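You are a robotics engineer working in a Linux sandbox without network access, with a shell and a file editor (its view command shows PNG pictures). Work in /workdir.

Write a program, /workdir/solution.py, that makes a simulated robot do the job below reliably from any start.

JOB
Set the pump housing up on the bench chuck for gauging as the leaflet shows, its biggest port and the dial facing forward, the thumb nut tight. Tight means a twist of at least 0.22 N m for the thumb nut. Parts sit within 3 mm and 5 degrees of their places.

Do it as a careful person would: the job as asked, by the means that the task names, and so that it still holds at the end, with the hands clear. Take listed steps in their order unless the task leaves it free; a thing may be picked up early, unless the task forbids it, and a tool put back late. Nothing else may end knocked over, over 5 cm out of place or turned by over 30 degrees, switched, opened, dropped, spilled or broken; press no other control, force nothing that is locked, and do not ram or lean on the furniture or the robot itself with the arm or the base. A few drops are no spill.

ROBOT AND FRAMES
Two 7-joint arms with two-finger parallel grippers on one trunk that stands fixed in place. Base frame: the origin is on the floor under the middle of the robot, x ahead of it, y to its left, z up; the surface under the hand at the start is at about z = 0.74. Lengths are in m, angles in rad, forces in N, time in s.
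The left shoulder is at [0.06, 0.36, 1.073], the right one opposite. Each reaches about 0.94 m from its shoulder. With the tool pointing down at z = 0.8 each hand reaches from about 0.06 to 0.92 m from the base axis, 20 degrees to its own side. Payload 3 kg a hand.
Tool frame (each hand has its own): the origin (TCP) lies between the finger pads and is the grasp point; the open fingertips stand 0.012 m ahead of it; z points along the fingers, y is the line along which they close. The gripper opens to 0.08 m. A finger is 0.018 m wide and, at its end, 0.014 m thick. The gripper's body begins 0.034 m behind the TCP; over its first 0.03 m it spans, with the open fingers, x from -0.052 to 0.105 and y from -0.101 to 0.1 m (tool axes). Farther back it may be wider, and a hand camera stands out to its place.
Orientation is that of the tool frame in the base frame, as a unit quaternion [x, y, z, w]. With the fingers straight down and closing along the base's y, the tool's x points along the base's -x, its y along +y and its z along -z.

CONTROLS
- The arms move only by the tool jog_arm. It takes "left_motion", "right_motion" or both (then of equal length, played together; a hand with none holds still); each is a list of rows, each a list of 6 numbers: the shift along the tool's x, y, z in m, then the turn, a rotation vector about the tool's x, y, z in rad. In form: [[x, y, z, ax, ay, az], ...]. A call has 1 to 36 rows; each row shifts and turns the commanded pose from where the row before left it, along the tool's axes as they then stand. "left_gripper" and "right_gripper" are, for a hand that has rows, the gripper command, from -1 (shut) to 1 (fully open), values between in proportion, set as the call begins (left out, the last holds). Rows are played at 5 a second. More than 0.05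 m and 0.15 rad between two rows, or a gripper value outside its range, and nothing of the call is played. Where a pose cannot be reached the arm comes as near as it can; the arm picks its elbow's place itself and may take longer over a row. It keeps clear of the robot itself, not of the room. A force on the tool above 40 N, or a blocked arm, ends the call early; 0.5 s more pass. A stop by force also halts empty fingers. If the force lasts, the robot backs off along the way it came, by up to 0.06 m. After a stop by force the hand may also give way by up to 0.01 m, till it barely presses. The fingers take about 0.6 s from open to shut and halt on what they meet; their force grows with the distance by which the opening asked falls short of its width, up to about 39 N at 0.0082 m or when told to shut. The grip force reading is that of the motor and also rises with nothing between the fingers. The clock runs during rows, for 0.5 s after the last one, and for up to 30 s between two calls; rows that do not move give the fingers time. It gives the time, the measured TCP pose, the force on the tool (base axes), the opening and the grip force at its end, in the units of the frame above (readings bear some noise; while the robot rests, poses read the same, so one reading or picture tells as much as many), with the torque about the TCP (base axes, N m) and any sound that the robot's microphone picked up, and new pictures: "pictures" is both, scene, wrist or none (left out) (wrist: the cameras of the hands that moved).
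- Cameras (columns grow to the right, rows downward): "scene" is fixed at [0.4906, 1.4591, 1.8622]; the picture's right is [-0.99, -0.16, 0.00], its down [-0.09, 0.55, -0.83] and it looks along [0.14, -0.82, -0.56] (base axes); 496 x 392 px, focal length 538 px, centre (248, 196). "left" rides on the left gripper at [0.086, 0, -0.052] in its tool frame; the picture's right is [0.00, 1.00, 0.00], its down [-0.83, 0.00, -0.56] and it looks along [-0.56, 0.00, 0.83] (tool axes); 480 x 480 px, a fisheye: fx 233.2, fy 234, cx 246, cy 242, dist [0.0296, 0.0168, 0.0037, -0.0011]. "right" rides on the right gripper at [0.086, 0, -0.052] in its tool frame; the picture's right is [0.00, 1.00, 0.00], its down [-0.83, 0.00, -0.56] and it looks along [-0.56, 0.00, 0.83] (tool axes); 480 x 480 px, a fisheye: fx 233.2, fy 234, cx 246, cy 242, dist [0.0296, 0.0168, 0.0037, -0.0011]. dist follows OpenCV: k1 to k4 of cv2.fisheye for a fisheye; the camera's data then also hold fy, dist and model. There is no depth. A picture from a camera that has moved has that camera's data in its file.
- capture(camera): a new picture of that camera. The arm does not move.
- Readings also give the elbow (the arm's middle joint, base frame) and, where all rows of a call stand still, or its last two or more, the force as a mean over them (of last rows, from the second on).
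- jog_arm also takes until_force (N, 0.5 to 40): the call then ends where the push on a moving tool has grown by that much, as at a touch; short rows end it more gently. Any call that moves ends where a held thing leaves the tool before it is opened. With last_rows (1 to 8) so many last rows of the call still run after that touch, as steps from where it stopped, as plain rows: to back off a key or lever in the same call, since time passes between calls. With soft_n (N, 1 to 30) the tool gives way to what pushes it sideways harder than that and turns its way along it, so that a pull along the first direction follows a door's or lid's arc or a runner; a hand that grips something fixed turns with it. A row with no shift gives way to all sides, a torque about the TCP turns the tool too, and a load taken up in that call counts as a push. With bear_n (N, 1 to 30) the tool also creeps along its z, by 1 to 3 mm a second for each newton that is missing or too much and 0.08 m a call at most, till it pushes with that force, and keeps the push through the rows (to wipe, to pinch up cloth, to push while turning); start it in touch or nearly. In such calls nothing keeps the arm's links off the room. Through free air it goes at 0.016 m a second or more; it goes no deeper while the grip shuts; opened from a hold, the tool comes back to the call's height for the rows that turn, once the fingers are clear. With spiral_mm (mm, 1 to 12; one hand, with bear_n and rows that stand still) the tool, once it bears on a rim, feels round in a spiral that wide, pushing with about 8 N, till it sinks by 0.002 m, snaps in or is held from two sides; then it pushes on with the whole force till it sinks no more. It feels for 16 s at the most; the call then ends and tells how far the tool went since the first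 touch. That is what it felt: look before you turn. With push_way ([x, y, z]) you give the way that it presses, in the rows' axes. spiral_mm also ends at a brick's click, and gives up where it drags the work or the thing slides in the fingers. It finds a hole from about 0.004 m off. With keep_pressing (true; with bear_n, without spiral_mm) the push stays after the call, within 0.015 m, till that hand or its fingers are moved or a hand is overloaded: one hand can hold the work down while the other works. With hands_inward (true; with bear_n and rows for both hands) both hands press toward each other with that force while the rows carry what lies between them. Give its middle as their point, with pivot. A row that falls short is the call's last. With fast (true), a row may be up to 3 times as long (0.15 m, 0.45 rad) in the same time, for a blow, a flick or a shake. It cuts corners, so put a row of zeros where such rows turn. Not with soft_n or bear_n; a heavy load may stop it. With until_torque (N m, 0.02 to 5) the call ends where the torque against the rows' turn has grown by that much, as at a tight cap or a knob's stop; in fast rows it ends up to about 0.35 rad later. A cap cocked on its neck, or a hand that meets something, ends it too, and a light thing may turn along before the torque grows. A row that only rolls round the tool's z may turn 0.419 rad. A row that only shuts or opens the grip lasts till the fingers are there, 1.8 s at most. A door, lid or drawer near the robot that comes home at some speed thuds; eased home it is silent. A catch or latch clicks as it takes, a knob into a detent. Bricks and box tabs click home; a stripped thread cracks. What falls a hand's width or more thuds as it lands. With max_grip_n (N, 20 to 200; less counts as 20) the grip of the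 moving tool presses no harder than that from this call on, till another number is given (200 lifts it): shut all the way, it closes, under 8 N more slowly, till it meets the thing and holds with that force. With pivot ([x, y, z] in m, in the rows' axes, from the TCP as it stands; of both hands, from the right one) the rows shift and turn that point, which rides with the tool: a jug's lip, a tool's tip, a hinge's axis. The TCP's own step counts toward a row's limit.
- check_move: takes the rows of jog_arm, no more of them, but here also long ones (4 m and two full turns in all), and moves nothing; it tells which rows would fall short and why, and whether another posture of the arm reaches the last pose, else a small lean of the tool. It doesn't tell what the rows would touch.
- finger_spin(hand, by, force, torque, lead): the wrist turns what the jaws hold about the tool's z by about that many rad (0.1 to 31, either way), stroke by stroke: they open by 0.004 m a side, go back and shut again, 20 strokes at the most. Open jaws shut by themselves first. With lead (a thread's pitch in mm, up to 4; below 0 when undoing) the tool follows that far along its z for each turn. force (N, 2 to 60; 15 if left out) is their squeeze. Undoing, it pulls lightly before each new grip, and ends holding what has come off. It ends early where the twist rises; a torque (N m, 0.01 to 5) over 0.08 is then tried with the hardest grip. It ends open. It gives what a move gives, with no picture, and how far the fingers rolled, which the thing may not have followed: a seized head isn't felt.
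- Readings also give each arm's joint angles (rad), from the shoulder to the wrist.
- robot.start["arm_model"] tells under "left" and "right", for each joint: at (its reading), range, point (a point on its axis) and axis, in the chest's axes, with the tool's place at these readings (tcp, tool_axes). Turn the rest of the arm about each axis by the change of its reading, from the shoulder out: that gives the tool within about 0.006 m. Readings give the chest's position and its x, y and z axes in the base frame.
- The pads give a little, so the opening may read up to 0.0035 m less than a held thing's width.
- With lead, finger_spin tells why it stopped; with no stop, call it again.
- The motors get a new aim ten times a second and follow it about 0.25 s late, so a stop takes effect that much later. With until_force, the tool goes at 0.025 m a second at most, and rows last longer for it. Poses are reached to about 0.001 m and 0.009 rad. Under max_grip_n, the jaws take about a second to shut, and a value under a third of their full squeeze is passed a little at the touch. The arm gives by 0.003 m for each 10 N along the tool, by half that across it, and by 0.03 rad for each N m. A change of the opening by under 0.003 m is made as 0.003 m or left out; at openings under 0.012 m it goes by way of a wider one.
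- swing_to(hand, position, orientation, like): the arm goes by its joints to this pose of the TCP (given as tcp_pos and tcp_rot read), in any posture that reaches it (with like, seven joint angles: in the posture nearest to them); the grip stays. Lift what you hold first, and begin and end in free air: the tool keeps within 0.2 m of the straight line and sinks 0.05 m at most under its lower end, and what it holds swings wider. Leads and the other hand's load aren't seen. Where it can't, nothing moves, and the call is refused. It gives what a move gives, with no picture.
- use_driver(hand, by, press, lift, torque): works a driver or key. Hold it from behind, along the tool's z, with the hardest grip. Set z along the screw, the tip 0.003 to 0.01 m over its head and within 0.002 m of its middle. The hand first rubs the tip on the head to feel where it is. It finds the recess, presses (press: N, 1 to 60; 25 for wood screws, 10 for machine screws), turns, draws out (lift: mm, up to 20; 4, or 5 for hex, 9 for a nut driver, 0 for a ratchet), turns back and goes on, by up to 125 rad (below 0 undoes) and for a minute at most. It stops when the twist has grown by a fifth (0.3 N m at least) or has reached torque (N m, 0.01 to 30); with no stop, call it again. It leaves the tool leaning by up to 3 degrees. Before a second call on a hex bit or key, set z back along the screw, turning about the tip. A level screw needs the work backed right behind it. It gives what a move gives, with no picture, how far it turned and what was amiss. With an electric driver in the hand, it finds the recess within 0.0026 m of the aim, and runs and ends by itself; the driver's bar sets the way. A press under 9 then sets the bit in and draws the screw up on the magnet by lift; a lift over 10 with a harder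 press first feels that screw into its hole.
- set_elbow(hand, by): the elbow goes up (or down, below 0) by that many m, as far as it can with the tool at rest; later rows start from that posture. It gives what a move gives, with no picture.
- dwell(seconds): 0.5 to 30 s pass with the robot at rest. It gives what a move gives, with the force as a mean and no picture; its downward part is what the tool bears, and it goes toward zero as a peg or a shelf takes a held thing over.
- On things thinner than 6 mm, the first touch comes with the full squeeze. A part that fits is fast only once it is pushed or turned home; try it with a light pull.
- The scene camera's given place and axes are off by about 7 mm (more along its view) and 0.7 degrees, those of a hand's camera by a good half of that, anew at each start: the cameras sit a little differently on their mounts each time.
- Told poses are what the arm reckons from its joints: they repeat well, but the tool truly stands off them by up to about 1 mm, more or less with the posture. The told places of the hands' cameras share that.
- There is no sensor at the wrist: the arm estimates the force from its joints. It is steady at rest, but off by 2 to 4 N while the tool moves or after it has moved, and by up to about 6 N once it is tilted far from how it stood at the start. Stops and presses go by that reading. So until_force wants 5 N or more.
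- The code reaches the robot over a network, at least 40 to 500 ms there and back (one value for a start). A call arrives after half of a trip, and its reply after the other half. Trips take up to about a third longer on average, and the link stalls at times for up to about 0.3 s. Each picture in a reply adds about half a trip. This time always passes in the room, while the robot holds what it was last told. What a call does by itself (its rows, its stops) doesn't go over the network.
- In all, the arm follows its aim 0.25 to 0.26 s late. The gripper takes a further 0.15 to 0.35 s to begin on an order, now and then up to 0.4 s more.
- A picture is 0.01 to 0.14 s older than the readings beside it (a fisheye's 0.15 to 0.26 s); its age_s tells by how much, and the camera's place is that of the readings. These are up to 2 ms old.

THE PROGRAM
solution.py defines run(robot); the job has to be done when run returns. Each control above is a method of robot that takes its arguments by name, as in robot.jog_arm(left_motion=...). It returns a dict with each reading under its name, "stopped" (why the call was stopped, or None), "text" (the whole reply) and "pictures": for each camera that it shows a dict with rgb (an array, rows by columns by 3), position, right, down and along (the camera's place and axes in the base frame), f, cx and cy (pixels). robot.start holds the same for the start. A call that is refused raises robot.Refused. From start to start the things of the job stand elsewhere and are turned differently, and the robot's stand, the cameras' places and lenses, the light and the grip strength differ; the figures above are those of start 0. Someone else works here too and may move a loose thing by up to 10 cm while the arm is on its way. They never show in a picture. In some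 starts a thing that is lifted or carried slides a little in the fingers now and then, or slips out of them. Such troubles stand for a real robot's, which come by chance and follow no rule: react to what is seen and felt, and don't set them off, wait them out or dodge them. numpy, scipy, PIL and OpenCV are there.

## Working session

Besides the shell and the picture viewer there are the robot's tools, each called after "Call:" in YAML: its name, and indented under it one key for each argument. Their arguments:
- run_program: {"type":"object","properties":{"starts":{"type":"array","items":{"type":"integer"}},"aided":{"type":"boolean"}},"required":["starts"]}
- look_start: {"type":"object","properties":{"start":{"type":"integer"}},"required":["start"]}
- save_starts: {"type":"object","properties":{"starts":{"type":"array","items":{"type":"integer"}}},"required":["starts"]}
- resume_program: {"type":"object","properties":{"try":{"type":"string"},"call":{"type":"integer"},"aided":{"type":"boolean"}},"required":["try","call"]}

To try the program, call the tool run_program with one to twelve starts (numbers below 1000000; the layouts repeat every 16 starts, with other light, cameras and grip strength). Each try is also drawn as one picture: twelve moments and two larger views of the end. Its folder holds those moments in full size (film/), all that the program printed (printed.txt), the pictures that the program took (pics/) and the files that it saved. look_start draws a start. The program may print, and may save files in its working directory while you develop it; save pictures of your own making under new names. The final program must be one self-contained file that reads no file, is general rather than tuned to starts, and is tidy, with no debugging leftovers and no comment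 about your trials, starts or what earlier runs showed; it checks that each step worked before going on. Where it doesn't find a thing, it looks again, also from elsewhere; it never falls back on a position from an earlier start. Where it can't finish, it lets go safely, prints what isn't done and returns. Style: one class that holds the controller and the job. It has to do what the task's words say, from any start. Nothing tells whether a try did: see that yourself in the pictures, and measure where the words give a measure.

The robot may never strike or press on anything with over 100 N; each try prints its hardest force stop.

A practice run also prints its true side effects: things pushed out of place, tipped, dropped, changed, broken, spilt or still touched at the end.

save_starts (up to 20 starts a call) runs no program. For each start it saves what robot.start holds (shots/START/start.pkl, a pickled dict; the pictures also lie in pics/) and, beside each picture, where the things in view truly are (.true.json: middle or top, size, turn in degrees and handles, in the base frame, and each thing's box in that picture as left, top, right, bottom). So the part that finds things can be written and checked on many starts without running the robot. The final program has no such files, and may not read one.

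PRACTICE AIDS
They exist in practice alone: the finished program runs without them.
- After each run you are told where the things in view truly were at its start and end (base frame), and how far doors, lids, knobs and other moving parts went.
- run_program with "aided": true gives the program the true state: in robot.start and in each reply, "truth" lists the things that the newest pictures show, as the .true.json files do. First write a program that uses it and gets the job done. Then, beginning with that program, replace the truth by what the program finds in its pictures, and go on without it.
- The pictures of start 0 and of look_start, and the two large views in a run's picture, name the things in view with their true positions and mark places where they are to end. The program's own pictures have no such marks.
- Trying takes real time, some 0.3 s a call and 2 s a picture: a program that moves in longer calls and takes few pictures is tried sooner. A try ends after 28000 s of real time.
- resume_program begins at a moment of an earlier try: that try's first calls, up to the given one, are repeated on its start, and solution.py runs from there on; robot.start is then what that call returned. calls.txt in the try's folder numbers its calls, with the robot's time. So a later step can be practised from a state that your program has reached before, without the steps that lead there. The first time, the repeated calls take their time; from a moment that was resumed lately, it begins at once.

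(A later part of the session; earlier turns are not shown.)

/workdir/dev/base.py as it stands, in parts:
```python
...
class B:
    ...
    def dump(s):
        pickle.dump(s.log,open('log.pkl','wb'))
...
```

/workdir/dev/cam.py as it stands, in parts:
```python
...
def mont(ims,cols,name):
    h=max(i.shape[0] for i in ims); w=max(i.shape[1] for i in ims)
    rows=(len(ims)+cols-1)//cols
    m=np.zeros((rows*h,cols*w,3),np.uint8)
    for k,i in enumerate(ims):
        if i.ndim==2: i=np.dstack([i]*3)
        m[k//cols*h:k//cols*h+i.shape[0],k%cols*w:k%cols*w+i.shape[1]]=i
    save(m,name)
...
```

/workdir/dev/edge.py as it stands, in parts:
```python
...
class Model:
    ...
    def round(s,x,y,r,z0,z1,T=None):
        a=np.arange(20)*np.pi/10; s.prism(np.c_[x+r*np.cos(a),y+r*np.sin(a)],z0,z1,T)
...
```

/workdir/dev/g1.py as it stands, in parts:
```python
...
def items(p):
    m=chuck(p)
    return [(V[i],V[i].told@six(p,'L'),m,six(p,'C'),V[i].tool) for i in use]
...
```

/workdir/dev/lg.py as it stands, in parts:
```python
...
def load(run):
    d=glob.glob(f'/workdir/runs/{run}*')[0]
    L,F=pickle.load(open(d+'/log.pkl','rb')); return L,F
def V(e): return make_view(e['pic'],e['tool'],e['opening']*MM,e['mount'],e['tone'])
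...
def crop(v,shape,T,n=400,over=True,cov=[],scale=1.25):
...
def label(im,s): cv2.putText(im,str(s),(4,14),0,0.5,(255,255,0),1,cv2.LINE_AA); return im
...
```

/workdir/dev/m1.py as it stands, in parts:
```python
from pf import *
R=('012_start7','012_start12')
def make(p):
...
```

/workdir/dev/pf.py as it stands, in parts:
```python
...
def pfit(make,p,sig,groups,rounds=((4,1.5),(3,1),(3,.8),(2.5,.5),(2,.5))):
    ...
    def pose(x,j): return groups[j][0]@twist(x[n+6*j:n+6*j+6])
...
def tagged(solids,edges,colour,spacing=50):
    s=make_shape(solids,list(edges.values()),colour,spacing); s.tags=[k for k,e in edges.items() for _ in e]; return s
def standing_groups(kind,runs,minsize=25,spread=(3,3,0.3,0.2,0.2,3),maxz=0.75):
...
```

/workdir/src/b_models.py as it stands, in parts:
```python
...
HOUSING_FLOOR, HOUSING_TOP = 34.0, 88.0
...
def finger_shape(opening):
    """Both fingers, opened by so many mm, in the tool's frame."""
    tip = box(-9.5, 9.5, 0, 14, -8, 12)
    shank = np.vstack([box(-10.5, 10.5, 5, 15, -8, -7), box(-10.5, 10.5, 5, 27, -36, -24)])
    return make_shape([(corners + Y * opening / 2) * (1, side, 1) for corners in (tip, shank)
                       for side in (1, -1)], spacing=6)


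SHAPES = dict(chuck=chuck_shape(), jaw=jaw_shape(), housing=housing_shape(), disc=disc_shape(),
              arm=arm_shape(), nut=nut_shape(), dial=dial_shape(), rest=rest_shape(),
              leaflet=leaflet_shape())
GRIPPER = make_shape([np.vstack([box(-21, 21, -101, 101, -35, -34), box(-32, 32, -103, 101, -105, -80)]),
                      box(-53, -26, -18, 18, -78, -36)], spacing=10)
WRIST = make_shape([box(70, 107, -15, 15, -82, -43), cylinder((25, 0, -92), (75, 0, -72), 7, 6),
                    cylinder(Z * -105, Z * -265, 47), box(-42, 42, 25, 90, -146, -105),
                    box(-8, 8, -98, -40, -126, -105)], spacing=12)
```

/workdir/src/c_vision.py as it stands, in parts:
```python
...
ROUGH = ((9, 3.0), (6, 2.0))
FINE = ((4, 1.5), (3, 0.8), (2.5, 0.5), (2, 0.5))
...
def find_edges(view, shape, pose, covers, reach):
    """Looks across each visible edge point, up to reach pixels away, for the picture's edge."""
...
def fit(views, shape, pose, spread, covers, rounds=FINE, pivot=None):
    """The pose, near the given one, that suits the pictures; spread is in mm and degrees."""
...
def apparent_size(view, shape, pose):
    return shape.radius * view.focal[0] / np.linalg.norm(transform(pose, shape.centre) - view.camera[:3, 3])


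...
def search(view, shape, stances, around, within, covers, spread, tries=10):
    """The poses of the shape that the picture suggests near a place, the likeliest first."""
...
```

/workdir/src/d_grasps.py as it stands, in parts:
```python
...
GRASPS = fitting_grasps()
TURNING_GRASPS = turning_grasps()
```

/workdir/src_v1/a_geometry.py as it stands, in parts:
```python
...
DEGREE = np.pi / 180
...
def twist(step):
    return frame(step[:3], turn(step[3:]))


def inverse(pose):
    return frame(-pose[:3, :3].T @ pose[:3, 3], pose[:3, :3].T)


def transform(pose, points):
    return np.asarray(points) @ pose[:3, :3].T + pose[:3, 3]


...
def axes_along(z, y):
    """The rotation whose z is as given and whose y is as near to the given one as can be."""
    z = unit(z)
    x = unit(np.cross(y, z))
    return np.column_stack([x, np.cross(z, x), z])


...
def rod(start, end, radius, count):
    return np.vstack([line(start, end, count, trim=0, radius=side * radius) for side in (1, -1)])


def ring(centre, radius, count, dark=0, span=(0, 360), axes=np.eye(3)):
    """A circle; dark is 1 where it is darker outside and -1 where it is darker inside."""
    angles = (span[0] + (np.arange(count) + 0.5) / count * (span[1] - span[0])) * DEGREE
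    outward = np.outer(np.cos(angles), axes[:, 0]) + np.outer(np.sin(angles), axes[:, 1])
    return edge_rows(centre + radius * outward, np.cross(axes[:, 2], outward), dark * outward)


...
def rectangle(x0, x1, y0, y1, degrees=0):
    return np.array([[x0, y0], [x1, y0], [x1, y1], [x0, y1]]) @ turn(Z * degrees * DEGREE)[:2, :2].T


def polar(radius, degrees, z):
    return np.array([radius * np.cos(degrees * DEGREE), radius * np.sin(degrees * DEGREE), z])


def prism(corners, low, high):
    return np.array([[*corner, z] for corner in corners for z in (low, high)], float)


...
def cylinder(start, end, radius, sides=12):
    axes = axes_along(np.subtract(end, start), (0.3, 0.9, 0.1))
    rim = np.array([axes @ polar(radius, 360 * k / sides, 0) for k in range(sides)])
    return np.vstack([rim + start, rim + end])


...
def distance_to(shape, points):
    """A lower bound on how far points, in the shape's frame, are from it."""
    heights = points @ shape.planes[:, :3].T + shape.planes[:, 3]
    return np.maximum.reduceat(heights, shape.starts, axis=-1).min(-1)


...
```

View /workdir/pics/a.png

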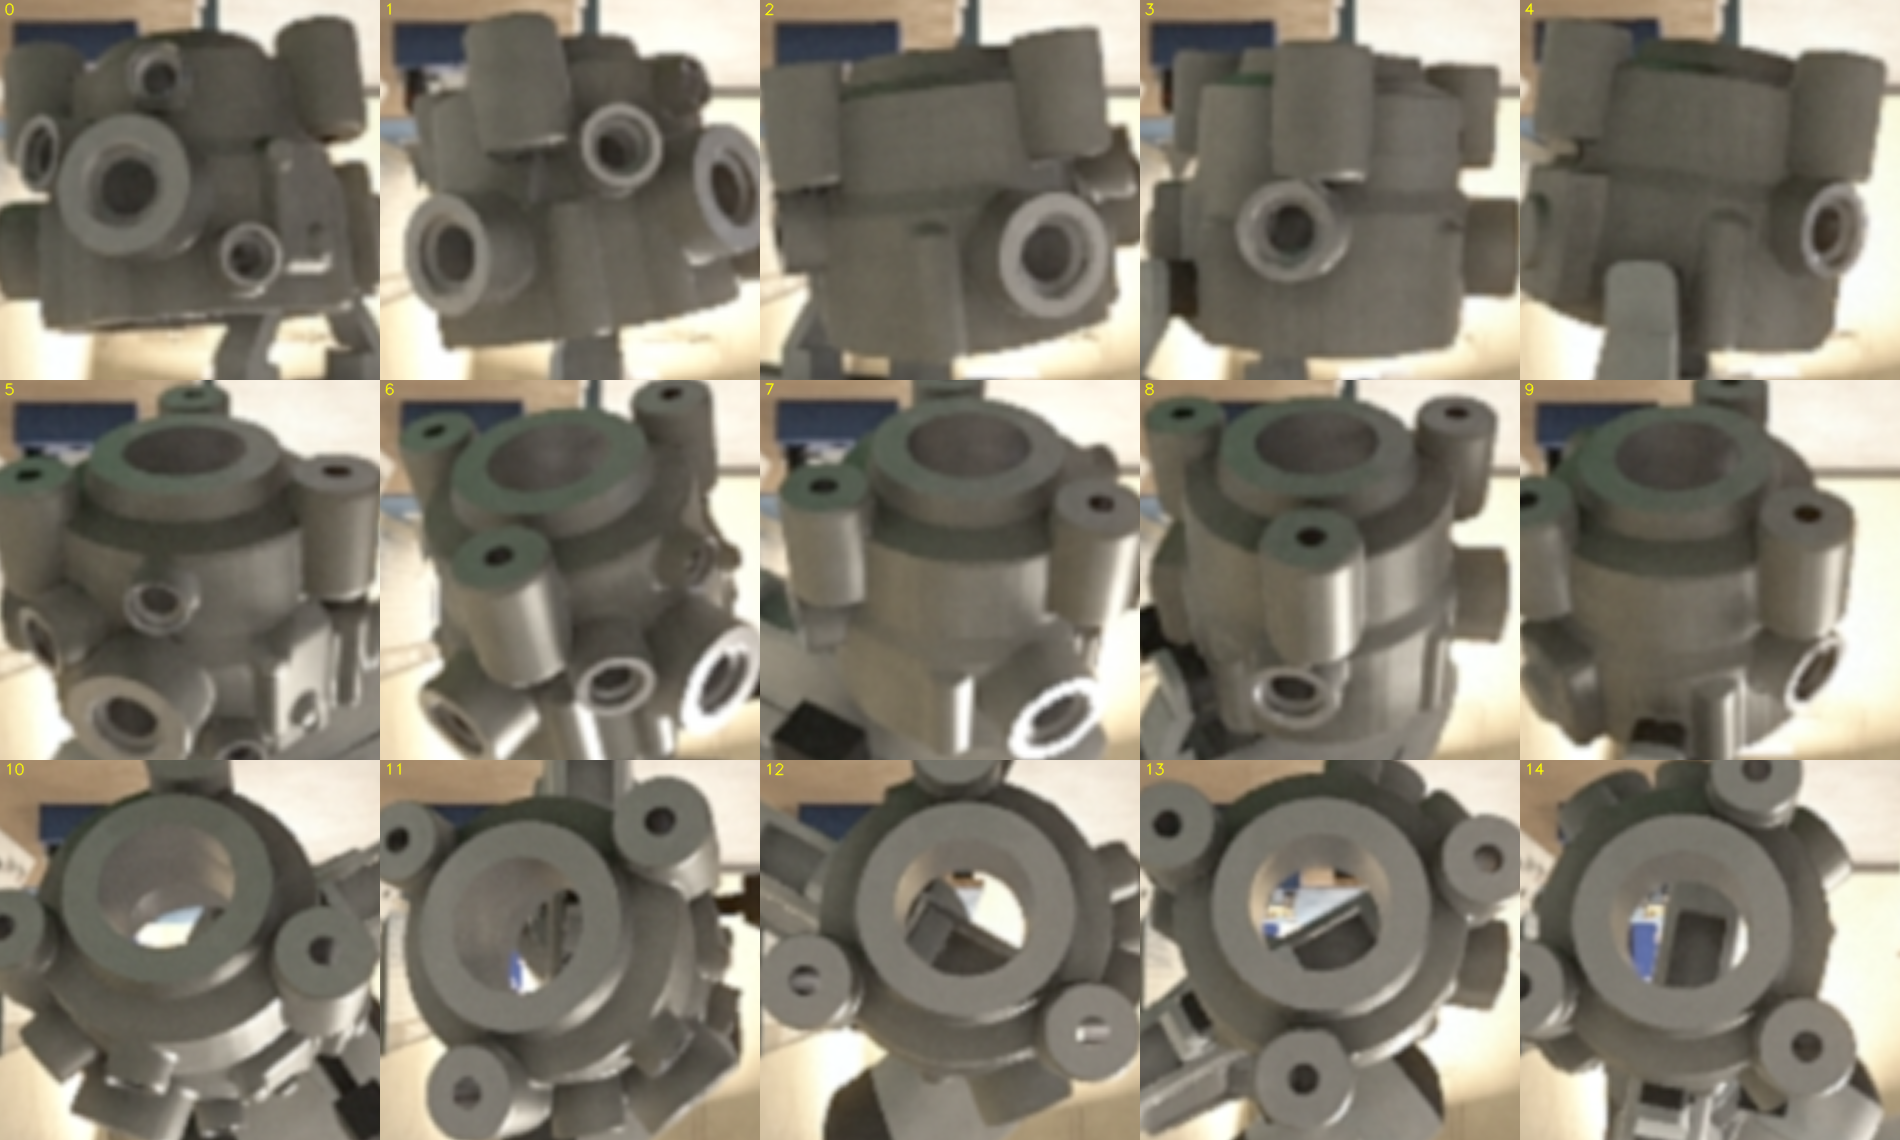

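```bash
cd /workdir/runs/013_start0; grep -n "LOST jaw" -B8 log.txt | cut -c1-200; tail -8 log.txt | cut -c1-200; python3 - <<'E'
import re
t=open('replies.txt').read().split('\n\n')
def brief(b):
    h=b.split('\n')[0]
    g=lambda k:(re.search(k+r': (.*)',b) or [0,''])[1]
    hand='left' if 'left' in h else 'right'
    extra=[l for l in b.split('\n')[1:] if not re.match(r'(left|right)_|t:|chest',l)]
    return f"{h[:90]} | t {g('(?m)^t')} p {g(hand+'_tcp_pos')} F {g(hand+'_ft_force')} w {g(hand+'_width')} g {g(hand+'_grip_force')} {' '.join(extra)[:160]}"
n=[int(x.split()[-1]) for x in open('log.txt') if x.strip().startswith('view')]
for b in t:
    if b[:1].isdigit() and b.split()[0].isdigit():
        k=int(b.split()[0])
        if 'capture' not in b.split('\n')[0] and (38<=k<=52 or k>=262): print(brief(b))
E
```

```text
40-   leads nut 0.77/0.78 0.03/0.21 0.00/0.20 0.08/0.09 0.00/0.32
41-  found nut 0.77 (666.1 -364.2 739.5 yaw 0.0 up[-0.0 0.0 1.00]) truth [0.665, -0.365, 0.754] yaw -125.0 tilt 0 d [ 1.1  0.8 -0.5]
42-      view 14 call 33
43- approach 0.76 (646.6 129.0 742.2 yaw 77.0 up[-0.0 0.0 1.00]) truth [0.648, 0.136, 0.754] yaw -103.0 tilt 0 d [ 0.1 -0.3  2.3]
44-      view 15 call 35
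45- approach 0.8 (646.7 129.4 741.4 yaw 76.6 up[-0.0 0.1 1.00]) truth [0.648, 0.136, 0.754] yaw -103.0 tilt 0 d [0.3 0.2 1.5]
46- gripped 20.6 38.9 [0.07 -0.00 0.23 | 0.3 -0.1 0.1]
47-   stopped: stopped in row 3 (left hand): the held thing left the tool; the commanded pose is now the measured o
48:  LOST jaw fallen True
  held 0.56 [0.05 -0.12 -0.42 | 0.1 0.1 -0.0] 33.3
shown nut 509.8
   stopped: stopped in row 18 (right hand): the held thing left the tool; the commanded pose is now the measured
  LOST nut fallen True
trouble nut the thumb nut slipped out of the fingers
      view 35 call 274
 approach 0.54 (801.5 -270.4 822.8 yaw 13.4 up[-0.0 0.0 1.00]) truth [0.802, -0.271, 0.802] yaw -81.0 tilt 0 d [-0.9  0.5 -1.4]
trouble dial the fingers did not close on the dial gauge
38 jog_arm {'left_motion': 4, 'left_gripper': -1.0} | t 114.0 p [0.6481, 0.1349, 0.7561] F [0.5, 0.7, 1.6] w 0.0206 g 38.9 left joints allow a turn about the tool's z of: [5.934, -1.047]
39 jog_arm {'left_motion': 3} | t 115.4 p [0.6484, 0.1355, 0.7811] F [0.1, 0.2, 0.1] w 0.0 g 26.2 left joints allow a turn about the tool's z of: [5.934, -1.047] stopped in row 3 (left hand): the held thing left the tool; the commanded pose is now the measur
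40 dwell {'seconds': 2} | t 118.0 p [0.4791, -0.3992, 1.0993] F [-0.2, 1.0, -0.1] w 0.08 g 0.0 
41 jog_arm {'left_motion': 4, 'left_gripper': -0.44999999999999996} | t 119.8 p [0.6484, 0.1354, 0.781] F [0.1, 0.2, 0.0] w 0.0221 g 0.0 left joints allow a turn about the tool's z of: [5.934, -1.047]
42 jog_arm {'left_motion': 24} | t 125.3 p [0.6646, 0.3947, 0.8856] F [0.1, 0.7, 0.1] w 0.0221 g 0.0 left joints allow a turn about the tool's z of: [3.665, -3.142]
44 jog_arm {'left_motion': 2} | t 126.8 p [0.6647, 0.3936, 0.863] F [0.1, 1.8, -0.2] w 0.0221 g 0.0 left joints allow a turn about the tool's z of: [3.665, -3.142]
46 jog_arm {'left_motion': 2, 'until_force': 8} | t 128.7 p [0.6628, 0.3974, 0.8434] F [0.3, 0.3, 1.5] w 0.0221 g 0.1 left joints allow a turn about the tool's z of: [3.665, -3.142]
47 jog_arm {'left_motion': 3, 'until_force': 8} | t 130.4 p [0.6584, 0.3984, 0.8181] F [-0.6, 0.9, 0.2] w 0.0221 g 0.0 left joints allow a turn about the tool's z of: [3.665, -3.142]
48 jog_arm {'left_motion': 4, 'left_gripper': -1.0} | t 132.3 p [0.6583, 0.3981, 0.8182] F [-1.4, 0.6, 1.6] w 0.0117 g 39.0 left joints allow a turn about the tool's z of: [3.665, -3.142]
49 jog_arm {'left_motion': 3} | t 133.6 p [0.6584, 0.3991, 0.8428] F [0.1, 0.2, -10.5] w 0.0118 g 39.1 left joints allow a turn about the tool's z of: [3.665, -3.142]
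51 jog_arm {'left_motion': 18} | t 138.3 p [0.5131, 0.1407, 1.116] F [0.3, 1.2, -9.0] w 0.0118 g 38.8 left joints allow a turn about the tool's z of: [4.014, -1.571]
52 jog_arm {'right_motion': 14} | t 141.8 p [0.5228, -0.0708, 1.1295] F [1.2, 1.2, 0.1] w 0.08 g 0.1 right joints allow a turn about the tool's z of: [3.84, -1.745]
263 jog_arm {'left_motion': 5} | t 497.7 p [0.5178, 0.0984, 1.1339] F [0.3, 0.5, 1.6] w 0.0222 g 0.1 left joints allow a turn about the tool's z of: [3.142, -3.84]
264 jog_arm {'left_motion': 3} | t 499.0 p [0.5191, 0.099, 1.1339] F [1.2, 0.1, 2.1] w 0.0222 g 0.1 left joints allow a turn about the tool's z of: [3.142, -3.84]
265 jog_arm {'right_motion': 20} | t 503.7 p [0.5202, -0.0995, 1.0874] F [-0.7, 0.6, -0.8] w 0.0333 g 39.0 right joints allow a turn about the tool's z of: [1.571, -4.014]
266 jog_arm {'right_motion': 3} | t 505.0 p [0.5202, -0.0999, 1.0874] F [-0.8, 0.5, -0.6] w 0.0333 g 39.0 right joints allow a turn about the tool's z of: [1.571, -4.014]
267 jog_arm {'left_motion': 14} | t 508.5 p [0.4799, 0.3991, 1.1012] F [0.1, 1.0, -0.4] w 0.0222 g 0.0 left joints allow a turn about the tool's z of: [4.538, -1.92]
268 jog_arm {'left_motion': 3} | t 509.8 p [0.4798, 0.399, 1.1013] F [-0.4, 0.6, -0.2] w 0.0222 g 0.0 left joints allow a turn about the tool's z of: [4.538, -1.92]
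269 jog_arm {'right_motion': 19} | t 514.2 p [0.6565, -0.3558, 0.7882] F [-2.0, 0.4, -0.5] w 0.0 g 27.2 right joints allow a turn about the tool's z of: [1.222, -5.76] stopped in row 18 (right hand): the held thing left the tool; the commanded pose is now the meas
270 dwell {'seconds': 2} | t 516.9 p [0.6567, -0.3561, 0.7883] F [-1.6, 0.9, -0.4] w 0.0 g 27.4 
271 jog_arm {'right_motion': 4, 'right_gripper': 0.75} | t 519.0 p [0.6567, -0.3561, 0.7884] F [-1.6, 0.8, -0.4] w 0.0698 g 0.0 right joints allow a turn about the tool's z of: [1.222, -5.76]
272 jog_arm {'right_motion': 36} | t 527.0 p [0.7667, -0.2875, 0.8853] F [-2.8, 1.1, -0.7] w 0.0698 g 0.1 right joints allow a turn about the tool's z of: [4.712, -1.92]
273 jog_arm {'right_motion': 12} | t 530.1 p [0.7951, -0.2707, 0.8665] F [-3.0, 2.4, -0.4] w 0.0698 g 0.0 right joints allow a turn about the tool's z of: [5.585, -1.047]
275 jog_arm {'right_motion': 2, 'until_force': 8} | t 532.0 p [0.7972, -0.2713, 0.8464] F [-0.7, 2.1, 0.7] w 0.0698 g 0.0 right joints allow a turn about the tool's z of: [5.76, -0.873]
276 jog_arm {'right_motion': 3, 'until_force': 8} | t 533.7 p [0.8024, -0.2695, 0.8253] F [-2.9, 0.1, 6.0] w 0.0698 g 0.1 right joints allow a turn about the tool's z of: [5.76, -0.873]
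277 jog_arm {'right_motion': 4} | t 535.3 p [0.7947, -0.2718, 0.8663] F [-1.1, -0.4, -1.7] w 0.0698 g 0.0 right joints allow a turn about the tool's z of: [5.76, -0.873]
278 jog_arm {'right_motion': 36} | t 543.3 p [0.5128, -0.3863, 1.1013] F [-1.4, 2.4, 0.1] w 0.0698 g 0.1 right joints allow a turn about the tool's z of: [3.316, -3.142]
279 jog_arm {'right_motion': 6} | t 545.2 p [0.4793, -0.3988, 1.1014] F [-0.4, 1.5, -0.6] w 0.0698 g 0.1 right joints allow a turn about the tool's z of: [3.142, -3.491]
```

```bash
cd /workdir/dev; python3 - <<'E'
from pf import *
S=pickle.load(open('../runs/013_start0/shots.pkl','rb'))
ims=[label(crop(V(s),SHAPES[s['kind']],s['pose'],300,True,scale=1.0),i) for i,s in enumerate(S) if s['kind']!='housing']
mont(ims,4,'a')
for name,G in (('fit',GRASPS),('turn',TURNING_GRASPS)):
  for kind,gs in G.items():
    if not gs: continue
    pal=np.array([min(distance_to(sh,transform(inverse(g.pose),SHAPES[kind].skin)).min() for sh in (GRIPPER,WRIST)) for g in gs])*1e3
    fin=np.array([distance_to(finger_shape(g.opening),transform(inverse(g.pose),SHAPES[kind].skin)).min() for g in gs])*1e3
    print(name,kind,len(gs),'palm<2',(pal<2).sum(),'finger<1',(fin<1).sum())
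print([(round(np.degrees(np.arccos(-g.pose[2,2]))),round(distance_to(GRIPPER,transform(inverse(g.pose),SHAPES['dial'].skin)).min()*1e3,1)) for g in GRASPS['dial'][:60:2]])
E
```

```text
fit jaw 864 palm<2 44 finger<1 0
fit housing 60 palm<2 0 finger<1 2
fit disc 216 palm<2 0 finger<1 0
fit arm 140 palm<2 4 finger<1 0
fit nut 24 palm<2 0 finger<1 0
fit dial 330 palm<2 54 finger<1 0
turn jaw 432 palm<2 10 finger<1 92
turn housing 442 palm<2 165 finger<1 318
turn disc 912 palm<2 24 finger<1 0
turn arm 648 palm<2 285 finger<1 0
turn nut 1728 palm<2 0 finger<1 0
[(70, np.float64(12.6)), (70, np.float64(18.6)), (60, np.float64(9.3)), (60, np.float64(15.3)), (50, np.float64(6.6)), (50, np.float64(12.6)), (40, np.float64(4.1)), (40, np.float64(10.1)), (30, np.float64(1.1)), (30, np.float64(7.1)), (20, np.float64(-0.8)), (20, np.float64(5.2)), (10, np.float64(-1.8)), (10, np.float64(4.2)), (0, np.float64(-1.7)), (0, np.float64(4.3)), (10, np.float64(-1.8)), (10, np.float64(4.2)), (20, np.float64(-0.8)), (20, np.float64(5.2)), (30, np.float64(1.1)), (30, np.float64(7.1)), (40, np.float64(4.1)), (40, np.float64(10.1)), (50, np.float64(7.3)), (50, np.float64(13.3)), (60, np.float64(10.1)), (60, np.float64(16.1)), (70, np.float64(13.5)), (70, np.float64(19.5))]
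```

View /workdir/pics/a.png

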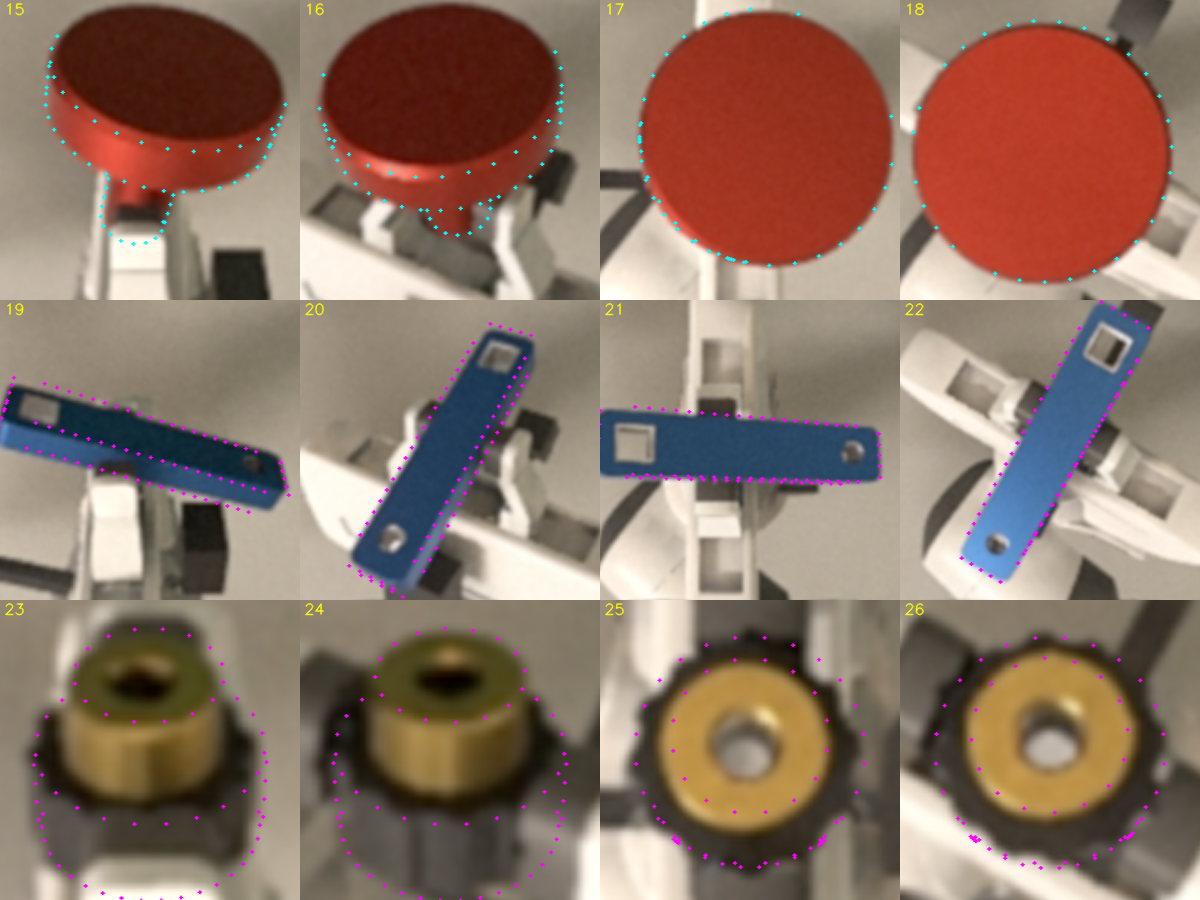

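```bash
cd /workdir/dev; cat > m2.py <<'E'
from pf import *
S=[s for s in pickle.load(open('../runs/013_start0/shots.pkl','rb')) if s['kind']=='housing']
L,F=load('013_start0')
fs=[(k,T) for k,kd,T,sc in F if kd=='housing' and sc>0.7 and apparent_size(V(L[k]),SHAPES['housing'],T)>150]
grip=inverse(L[fs[-1][0]]['tool'])@fs[-1][1]
PORTS='ABCDEF'
def make(p):
    holes = (-164.5, -132.5, -67.5, 22.6, 107.5); top=Z*HOUSING_TOP
    solids=[]
    for a in np.arange(0,360,22.5):
        solids+=[prism(rectangle(37,p['ru']-0.8,-9,9,a),p['zu'],HOUSING_TOP), prism(rectangle(37,p['rl']-0.8,-8.3,8.3,a),p['zs'],p['zu']),
                 prism(rectangle(p['rb']+.2,p['rh']-.6,-6,6,a),p['zh'],p['zs']),prism(rectangle(p['rb']+.2,38,-7.5,7.5,a),p['zs'],p['zf'])]
    E=dict(bore=ring(top,36.8,48),floorhole=ring(Z*p['zf'],p['rb'],16),floor=ring(Z*p['zf'],36.2,20),
           hubo=ring(Z*p['zh'],p['rh'],30),hubi=ring(Z*p['zh'],p['rb'],24),hubroot=ring(Z*p['zs'],p['rh'],24),shoulder=ring(Z*p['zs'],p['rl'],30),
           step=ring(Z*p['zu'],p['ru'],24),lower=rod(Z*(p['zs']+4),Z*(p['zu']-8),p['rl'],4),upper=rod(Z*(p['zu']+4),Z*84,p['ru'],6))
    E['holes']=np.vstack([ring(polar(44.5,a,HOUSING_TOP),1.95,10,-1) for a in holes])
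    E['rim']=np.vstack([ring(top,47.15,int(f-a)//7,span=(a+13,f-13)) for a,f in zip(holes,holes[1:]+(holes[0]+360,)) if f-a>40])
    for k in '123':
        c=lambda z:polar(p['d'+k],p['a'+k],z)
        solids.append(cylinder(c(p['z0']),c(p['zt']),p['rf']))
        E['foot'+k]=ring(c(p['z0']),p['rf'],16); E['fh'+k]=ring(c(p['z0']),p['rfh'],10,-1)
        E['fside'+k]=rod(c(3),c(p['zt']-3),p['rf'],5); E['ftop'+k]=ring(c(p['zt']),p['rf'],12)
    for k in PORTS:
        if 'a'+k not in p: continue
        c=lambda d:polar(d,p['a'+k],p['z'+k]); ax=axes_along(polar(1,p['a'+k],0),Z)
        solids.append(cylinder(c(40),c(p['d'+k]),p['o'+k]))
        E['o'+k]=ring(c(p['d'+k]),p['o'+k],16,axes=ax); E['i'+k]=ring(c(p['d'+k]),p['i'+k],12,axes=ax)
        E['s'+k]=rod(c(p['d'+k]-9),c(p['d'+k]-2),p['o'+k],3)
    return tagged(solids,E,'grey',60)
p=dict(ru=47,rl=43,zu=45,zs=10,zh=0,rh=30,rb=18.7,zf=34,z0=0,zt=33,rf=12,rfh=3.3,
       a1=-131,a2=-12,a3=106,d1=46,d2=46,d3=46,
       aA=179.5,zA=54.5,dA=63.2,oA=17.7,iA=11.5,aB=-100.6,zB=59.8,dB=63.2,oB=16.25,iB=10.5,aC=-8,zC=48,dC=62,oC=12,iC=9,
       aD=152,zD=74,dD=58,oD=8,iD=6,aE=-152,zE=36,dE=58,oE=10.5,iE=8,aF=175,zF=20,dF=54,oF=7.5,iF=5.5)
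G=[(s['holder']@grip,(3,3,3,3,3,3),[(V(s),[(GRIPPER,s['holder']),(finger_shape(11),s['holder'])])]) for s in S]
def sheet2(p,poses,idx=range(15)):
    sh=make(p); mont([label(crop(G[i][2][0][0],sh,poses[i],380,True,G[i][2][0][1],0.85),i) for i in idx],5,'a')
if __name__=='__main__': sheet2(p,[g[0] for g in G])
E
python3 m2.py
```

```text
Traceback (most recent call last):
  File "/workdir/dev/m2.py", line 5, in <module>
    grip=inverse(L[fs[-1][0]]['tool'])@fs[-1][1]
                   ~~^^^^
IndexError: list index out of range
```

View /workdir/pics/a.png

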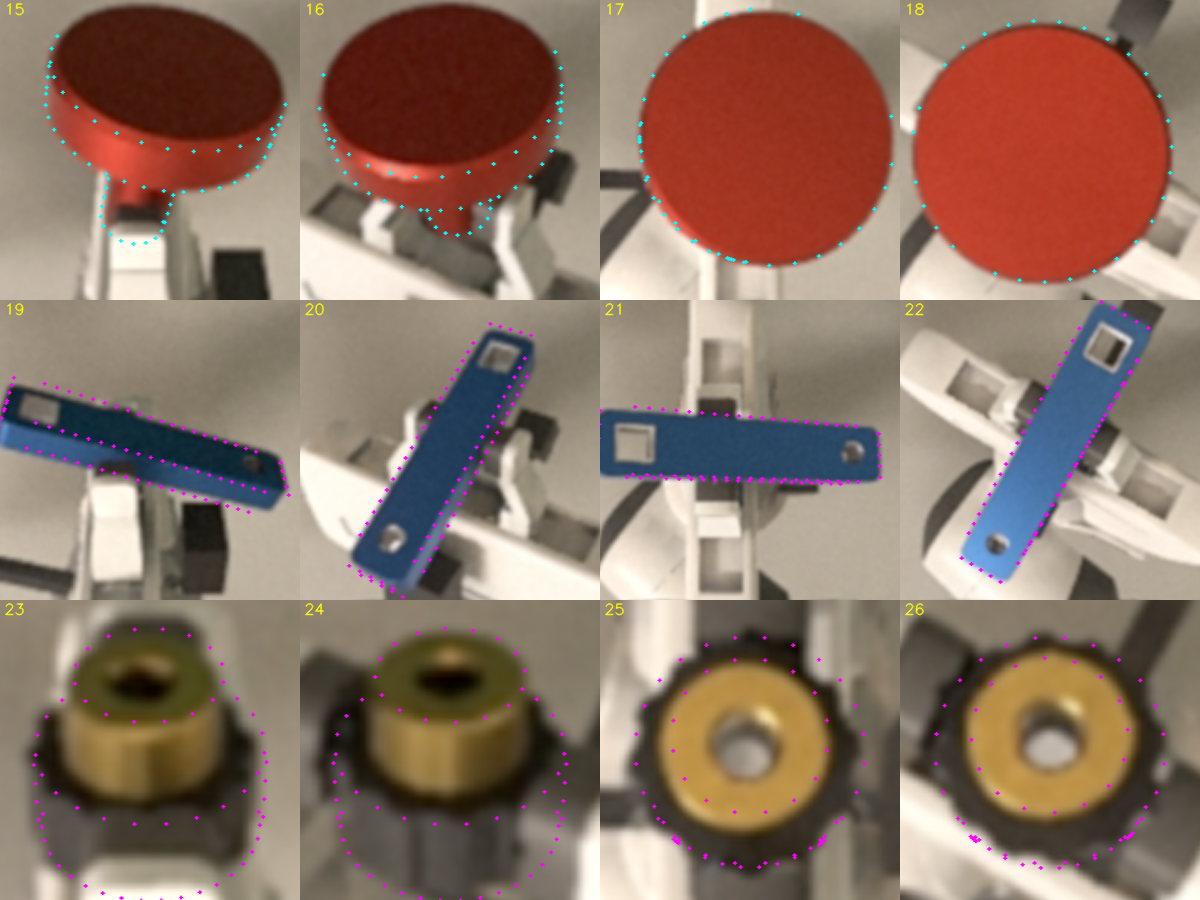

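```bash
cd /workdir/dev; sed -i "s/ and apparent_size(V(L\[k\]),SHAPES\['housing'\],T)>150/ and T[2,3]>0.745/" m2.py; python3 m2.py && echo ok
```

```text
ok
```

View /workdir/pics/a.png

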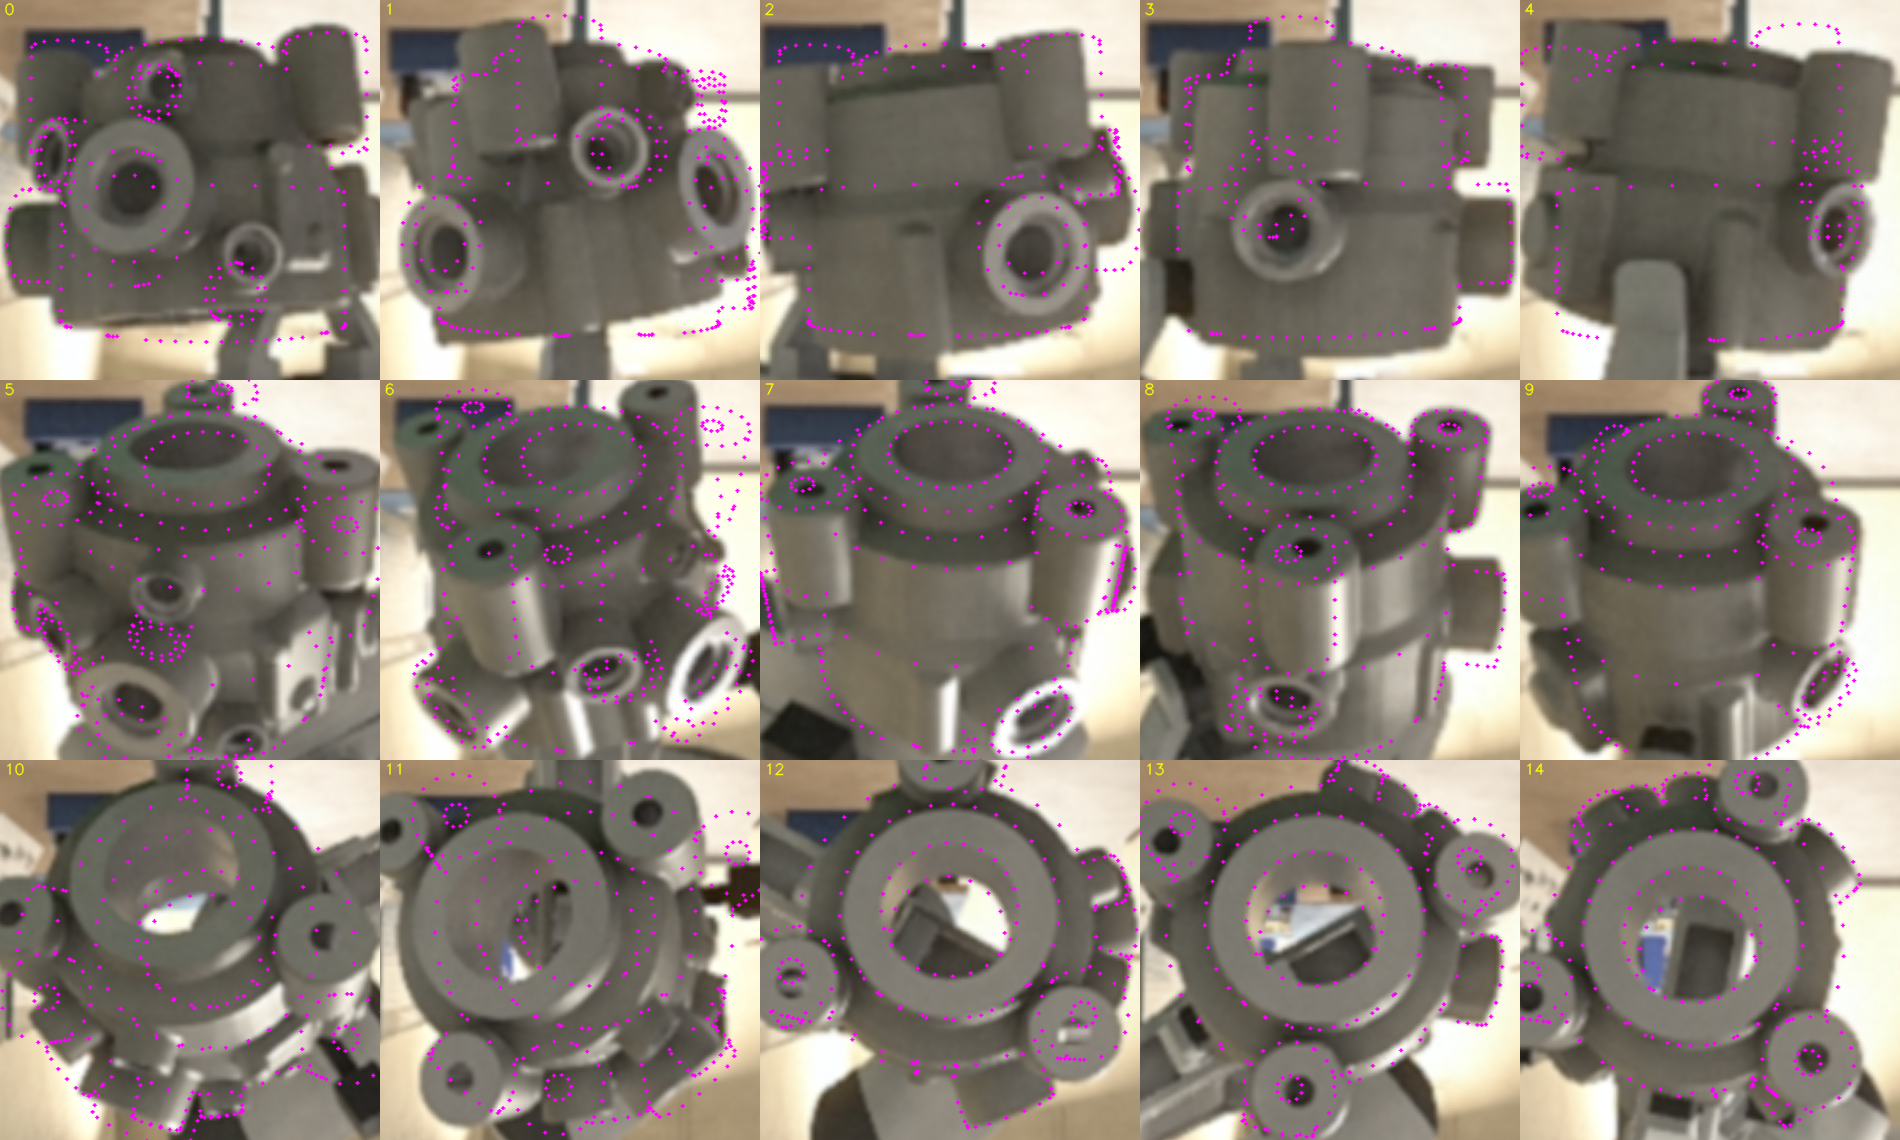

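```bash
cd /workdir/dev; cat > m3.py <<'E'
from m2 import *
def edge_score(v,sh,T,cov):
    m=find_edges(v,sh,T,cov,2); return 0 if m is None else np.mean(m.weight*np.exp(-.5*(m.offset/.8)**2))
p.update(a1=-129,a2=-8,a3=108,rh=30.5)
def refit(p,poses,wide):
    sh=make(p); out=[]
    for s,g,T0 in zip(S,G,poses):
        v,cov=g[2][0]; H=s['holder']
        c=[T0]+([H@twist([0,0,0,a*DEGREE,b*DEGREE,c*DEGREE])@inverse(H)@T0 for a in (-5,0,5) for b in (-24,-16,-8,0,8) for c in (-6,0,6)] if wide else [])
        r=[fit([v],sh,T,(6,6,6,6,6,6),cov,((8,3),)+ROUGH+FINE) for T in c]
        out.append(max(r,key=lambda T:edge_score(v,sh,T,cov)))
    print([round(edge_score(g[2][0][0],sh,T,g[2][0][1]),2) for g,T in zip(G,out)])
    return out
poses=refit(p,[g[0] for g in G],True)
B=standing_groups('housing',('013_start0','012_start7','012_start12'),minsize=55); print([len(b[2]) for b in B])
sig={k:(3 if k[0]=='a' else 2) for k in p if k not in ('z0','zf')}
for it in range(3):
    GG=[(T,(3,3,3,3,3,3),g[2]) for T,g in zip(poses,G)]+B
    p,ps=pfit(make,p,sig,GG,((6,2),(5,2),(4,1.5),(3,1)) if it<2 else ((3,1),(2.5,.5),(2,.5)))
    poses=refit(p,ps[:15],it==0)
pickle.dump((p,poses),open('hous.pkl','wb'))
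sheet2(p,poses)
E
time python3 m3.py
```

```text
[np.float64(0.47), np.float64(0.51), np.float64(0.47), np.float64(0.49), np.float64(0.52), np.float64(0.42), np.float64(0.38), np.float64(0.4), np.float64(0.44), np.float64(0.39), np.float64(0.37), np.float64(0.38), np.float64(0.38), np.float64(0.35), np.float64(0.37)]
[3, 4, 7]
{'ru': 47.45, 'rl': 41.96, 'zu': 45.5, 'zs': 11.71, 'zh': -0.08, 'rh': 29.11, 'rb': 18.78, 'zt': 35.25, 'rf': 12.61, 'rfh': 3.86, 'a1': -123.86, 'a2': -14.0, 'a3': 97.63, 'd1': 47.12, 'd2': 47.26, 'd3': 47.07, 'aA': 179.71, 'zA': 54.98, 'dA': 63.02, 'oA': 18.15, 'iA': 10.83, 'aB': -100.3, 'zB': 59.79, 'dB': 63.22, 'oB': 16.5, 'iB': 10.98, 'aC': -9.33, 'zC': 50.09, 'dC': 59.62, 'oC': 11.71, 'iC': 10.2, 'aD': 151.14, 'zD': 75.74, 'dD': 57.21, 'oD': 6.87, 'iD': 5.86, 'aE': -149.98, 'zE': 39.5, 'dE': 59.39, 'oE': 10.8, 'iE': 10.09, 'aF': 172.4, 'zF': 22.04, 'dF': 52.45, 'oF': 8.4, 'iF': 7.35}
   bore 592 q 0.62;   floorhole 216 q 0.79;   floor 112 q 0.63;   hubo 360 q 0.76;   hubi 369 q 0.72;   hubroot 117 q 0.52;   shoulder 257 q 0.59;   step 144 q 0.29;   lower 46 q 0.25;   upper 181 q 0.37;   holes 671 q 0.67;   rim 659 q 0.71;   foot1 231 q 0.72;   fh1 100 q 0.88;   fside1 160 q 0.50;   ftop1 113 q 0.38;   foot2 197 q 0.67;   fh2 100 q 0.91;   fside2 93 q 0.58;   ftop2 84 q 0.38;   foot3 231 q 0.63;   fh3 100 q 0.92;   fside3 137 q 0.52;   ftop3 103 q 0.38;   oA 319 q 0.60;   iA 183 q 0.55;   sA 127 q 0.58;   oB 252 q 0.60;   iB 74 q 0.65;   sB 128 q 0.62;   oC 120 q 0.54;   iC 79 q 0.51;   sC 43 q 0.34;   oD 263 q 0.46;   iD 187 q 0.47;   sD 99 q 0.43;   oE 308 q 0.55;   iE 218 q 0.54;   sE 102 q 0.47;   oF 160 q 0.51;   iF 85 q 0.46;   sF 60 q 0.52;
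[np.float64(0.59), np.float64(0.67), np.float64(0.63), np.float64(0.6), np.float64(0.58), np.float64(0.67), np.float64(0.66), np.float64(0.67), np.float64(0.67), np.float64(0.67), np.float64(0.64), np.float64(0.69), np.float64(0.72), np.float64(0.74), np.float64(0.71)]
{'ru': 47.44, 'rl': 41.96, 'zu': 45.75, 'zs': 11.77, 'zh': -0.08, 'rh': 29.06, 'rb': 18.77, 'zt': 35.25, 'rf': 12.61, 'rfh': 3.86, 'a1': -124.09, 'a2': -14.33, 'a3': 97.23, 'd1': 47.12, 'd2': 47.21, 'd3': 47.03, 'aA': 179.62, 'zA': 55.08, 'dA': 63.04, 'oA': 18.13, 'iA': 10.76, 'aB': -100.42, 'zB': 59.8, 'dB': 63.25, 'oB': 16.5, 'iB': 10.99, 'aC': -9.58, 'zC': 50.48, 'dC': 59.44, 'oC': 11.61, 'iC': 10.41, 'aD': 150.97, 'zD': 75.1, 'dD': 57.19, 'oD': 7.12, 'iD': 6.66, 'aE': -150.16, 'zE': 39.73, 'dE': 59.39, 'oE': 10.86, 'iE': 10.54, 'aF': 172.15, 'zF': 21.89, 'dF': 52.39, 'oF': 8.39, 'iF': 7.96}
   bore 591 q 0.61;   floorhole 215 q 0.79;   floor 112 q 0.64;   hubo 360 q 0.75;   hubi 369 q 0.72;   hubroot 123 q 0.50;   shoulder 251 q 0.60;   step 144 q 0.29;   lower 48 q 0.24;   upper 180 q 0.37;   holes 670 q 0.66;   rim 659 q 0.71;   foot1 230 q 0.72;   fh1 100 q 0.87;   fside1 160 q 0.50;   ftop1 109 q 0.38;   foot2 198 q 0.66;   fh2 100 q 0.90;   fside2 93 q 0.60;   ftop2 84 q 0.36;   foot3 230 q 0.62;   fh3 100 q 0.89;   fside3 135 q 0.53;   ftop3 104 q 0.39;   oA 319 q 0.62;   iA 183 q 0.55;   sA 124 q 0.60;   oB 255 q 0.60;   iB 75 q 0.64;   sB 128 q 0.63;   oC 116 q 0.57;   iC 80 q 0.51;   sC 43 q 0.39;   oD 260 q 0.47;   iD 191 q 0.47;   sD 99 q 0.45;   oE 306 q 0.56;   iE 224 q 0.59;   sE 101 q 0.51;   oF 160 q 0.52;   iF 115 q 0.54;   sF 60 q 0.57;
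[np.float64(0.62), np.float64(0.69), np.float64(0.62), np.float64(0.59), np.float64(0.55), np.float64(0.68), np.float64(0.67), np.float64(0.67), np.float64(0.67), np.float64(0.66), np.float64(0.64), np.float64(0.68), np.float64(0.71), np.float64(0.74), np.float64(0.72)]
{'ru': 47.5, 'rl': 41.89, 'zu': 45.69, 'zs': 11.95, 'zh': -0.08, 'rh': 29.14, 'rb': 18.8, 'zt': 35.14, 'rf': 12.65, 'rfh': 3.86, 'a1': -124.2, 'a2': -14.36, 'a3': 97.38, 'd1': 47.27, 'd2': 47.29, 'd3': 47.18, 'aA': 179.61, 'zA': 55.17, 'dA': 63.08, 'oA': 18.17, 'iA': 10.82, 'aB': -100.35, 'zB': 59.84, 'dB': 63.33, 'oB': 16.5, 'iB': 11.06, 'aC': -9.83, 'zC': 50.81, 'dC': 59.36, 'oC': 11.55, 'iC': 11.42, 'aD': 151.04, 'zD': 75.15, 'dD': 57.37, 'oD': 7.13, 'iD': 6.76, 'aE': -150.23, 'zE': 39.82, 'dE': 59.41, 'oE': 10.94, 'iE': 10.73, 'aF': 172.13, 'zF': 21.98, 'dF': 52.46, 'oF': 8.42, 'iF': 8.17}
   bore 590 q 0.62;   floorhole 216 q 0.79;   floor 116 q 0.64;   hubo 361 q 0.77;   hubi 369 q 0.73;   hubroot 102 q 0.45;   shoulder 246 q 0.63;   step 143 q 0.32;   lower 49 q 0.23;   upper 181 q 0.37;   holes 670 q 0.67;   rim 657 q 0.73;   foot1 232 q 0.72;   fh1 100 q 0.88;   fside1 161 q 0.54;   ftop1 110 q 0.40;   foot2 198 q 0.68;   fh2 100 q 0.92;   fside2 93 q 0.63;   ftop2 85 q 0.39;   foot3 229 q 0.65;   fh3 100 q 0.90;   fside3 136 q 0.58;   ftop3 103 q 0.39;   oA 319 q 0.62;   iA 183 q 0.59;   sA 125 q 0.63;   oB 258 q 0.61;   iB 74 q 0.65;   sB 128 q 0.63;   oC 116 q 0.60;   iC 86 q 0.57;   sC 42 q 0.42;   oD 260 q 0.49;   iD 192 q 0.51;   sD 98 q 0.44;   oE 307 q 0.60;   iE 230 q 0.62;   sE 101 q 0.52;   oF 160 q 0.58;   iF 117 q 0.58;   sF 60 q 0.59;
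[np.float64(0.62), np.float64(0.7), np.float64(0.64), np.float64(0.62), np.float64(0.59), np.float64(0.69), np.float64(0.67), np.float64(0.67), np.float64(0.67), np.float64(0.66), np.float64(0.64), np.float64(0.69), np.float64(0.71), np.float64(0.74), np.float64(0.71)]
real	2m52.646s
user	5m9.010s
sys	0m13.455s
```

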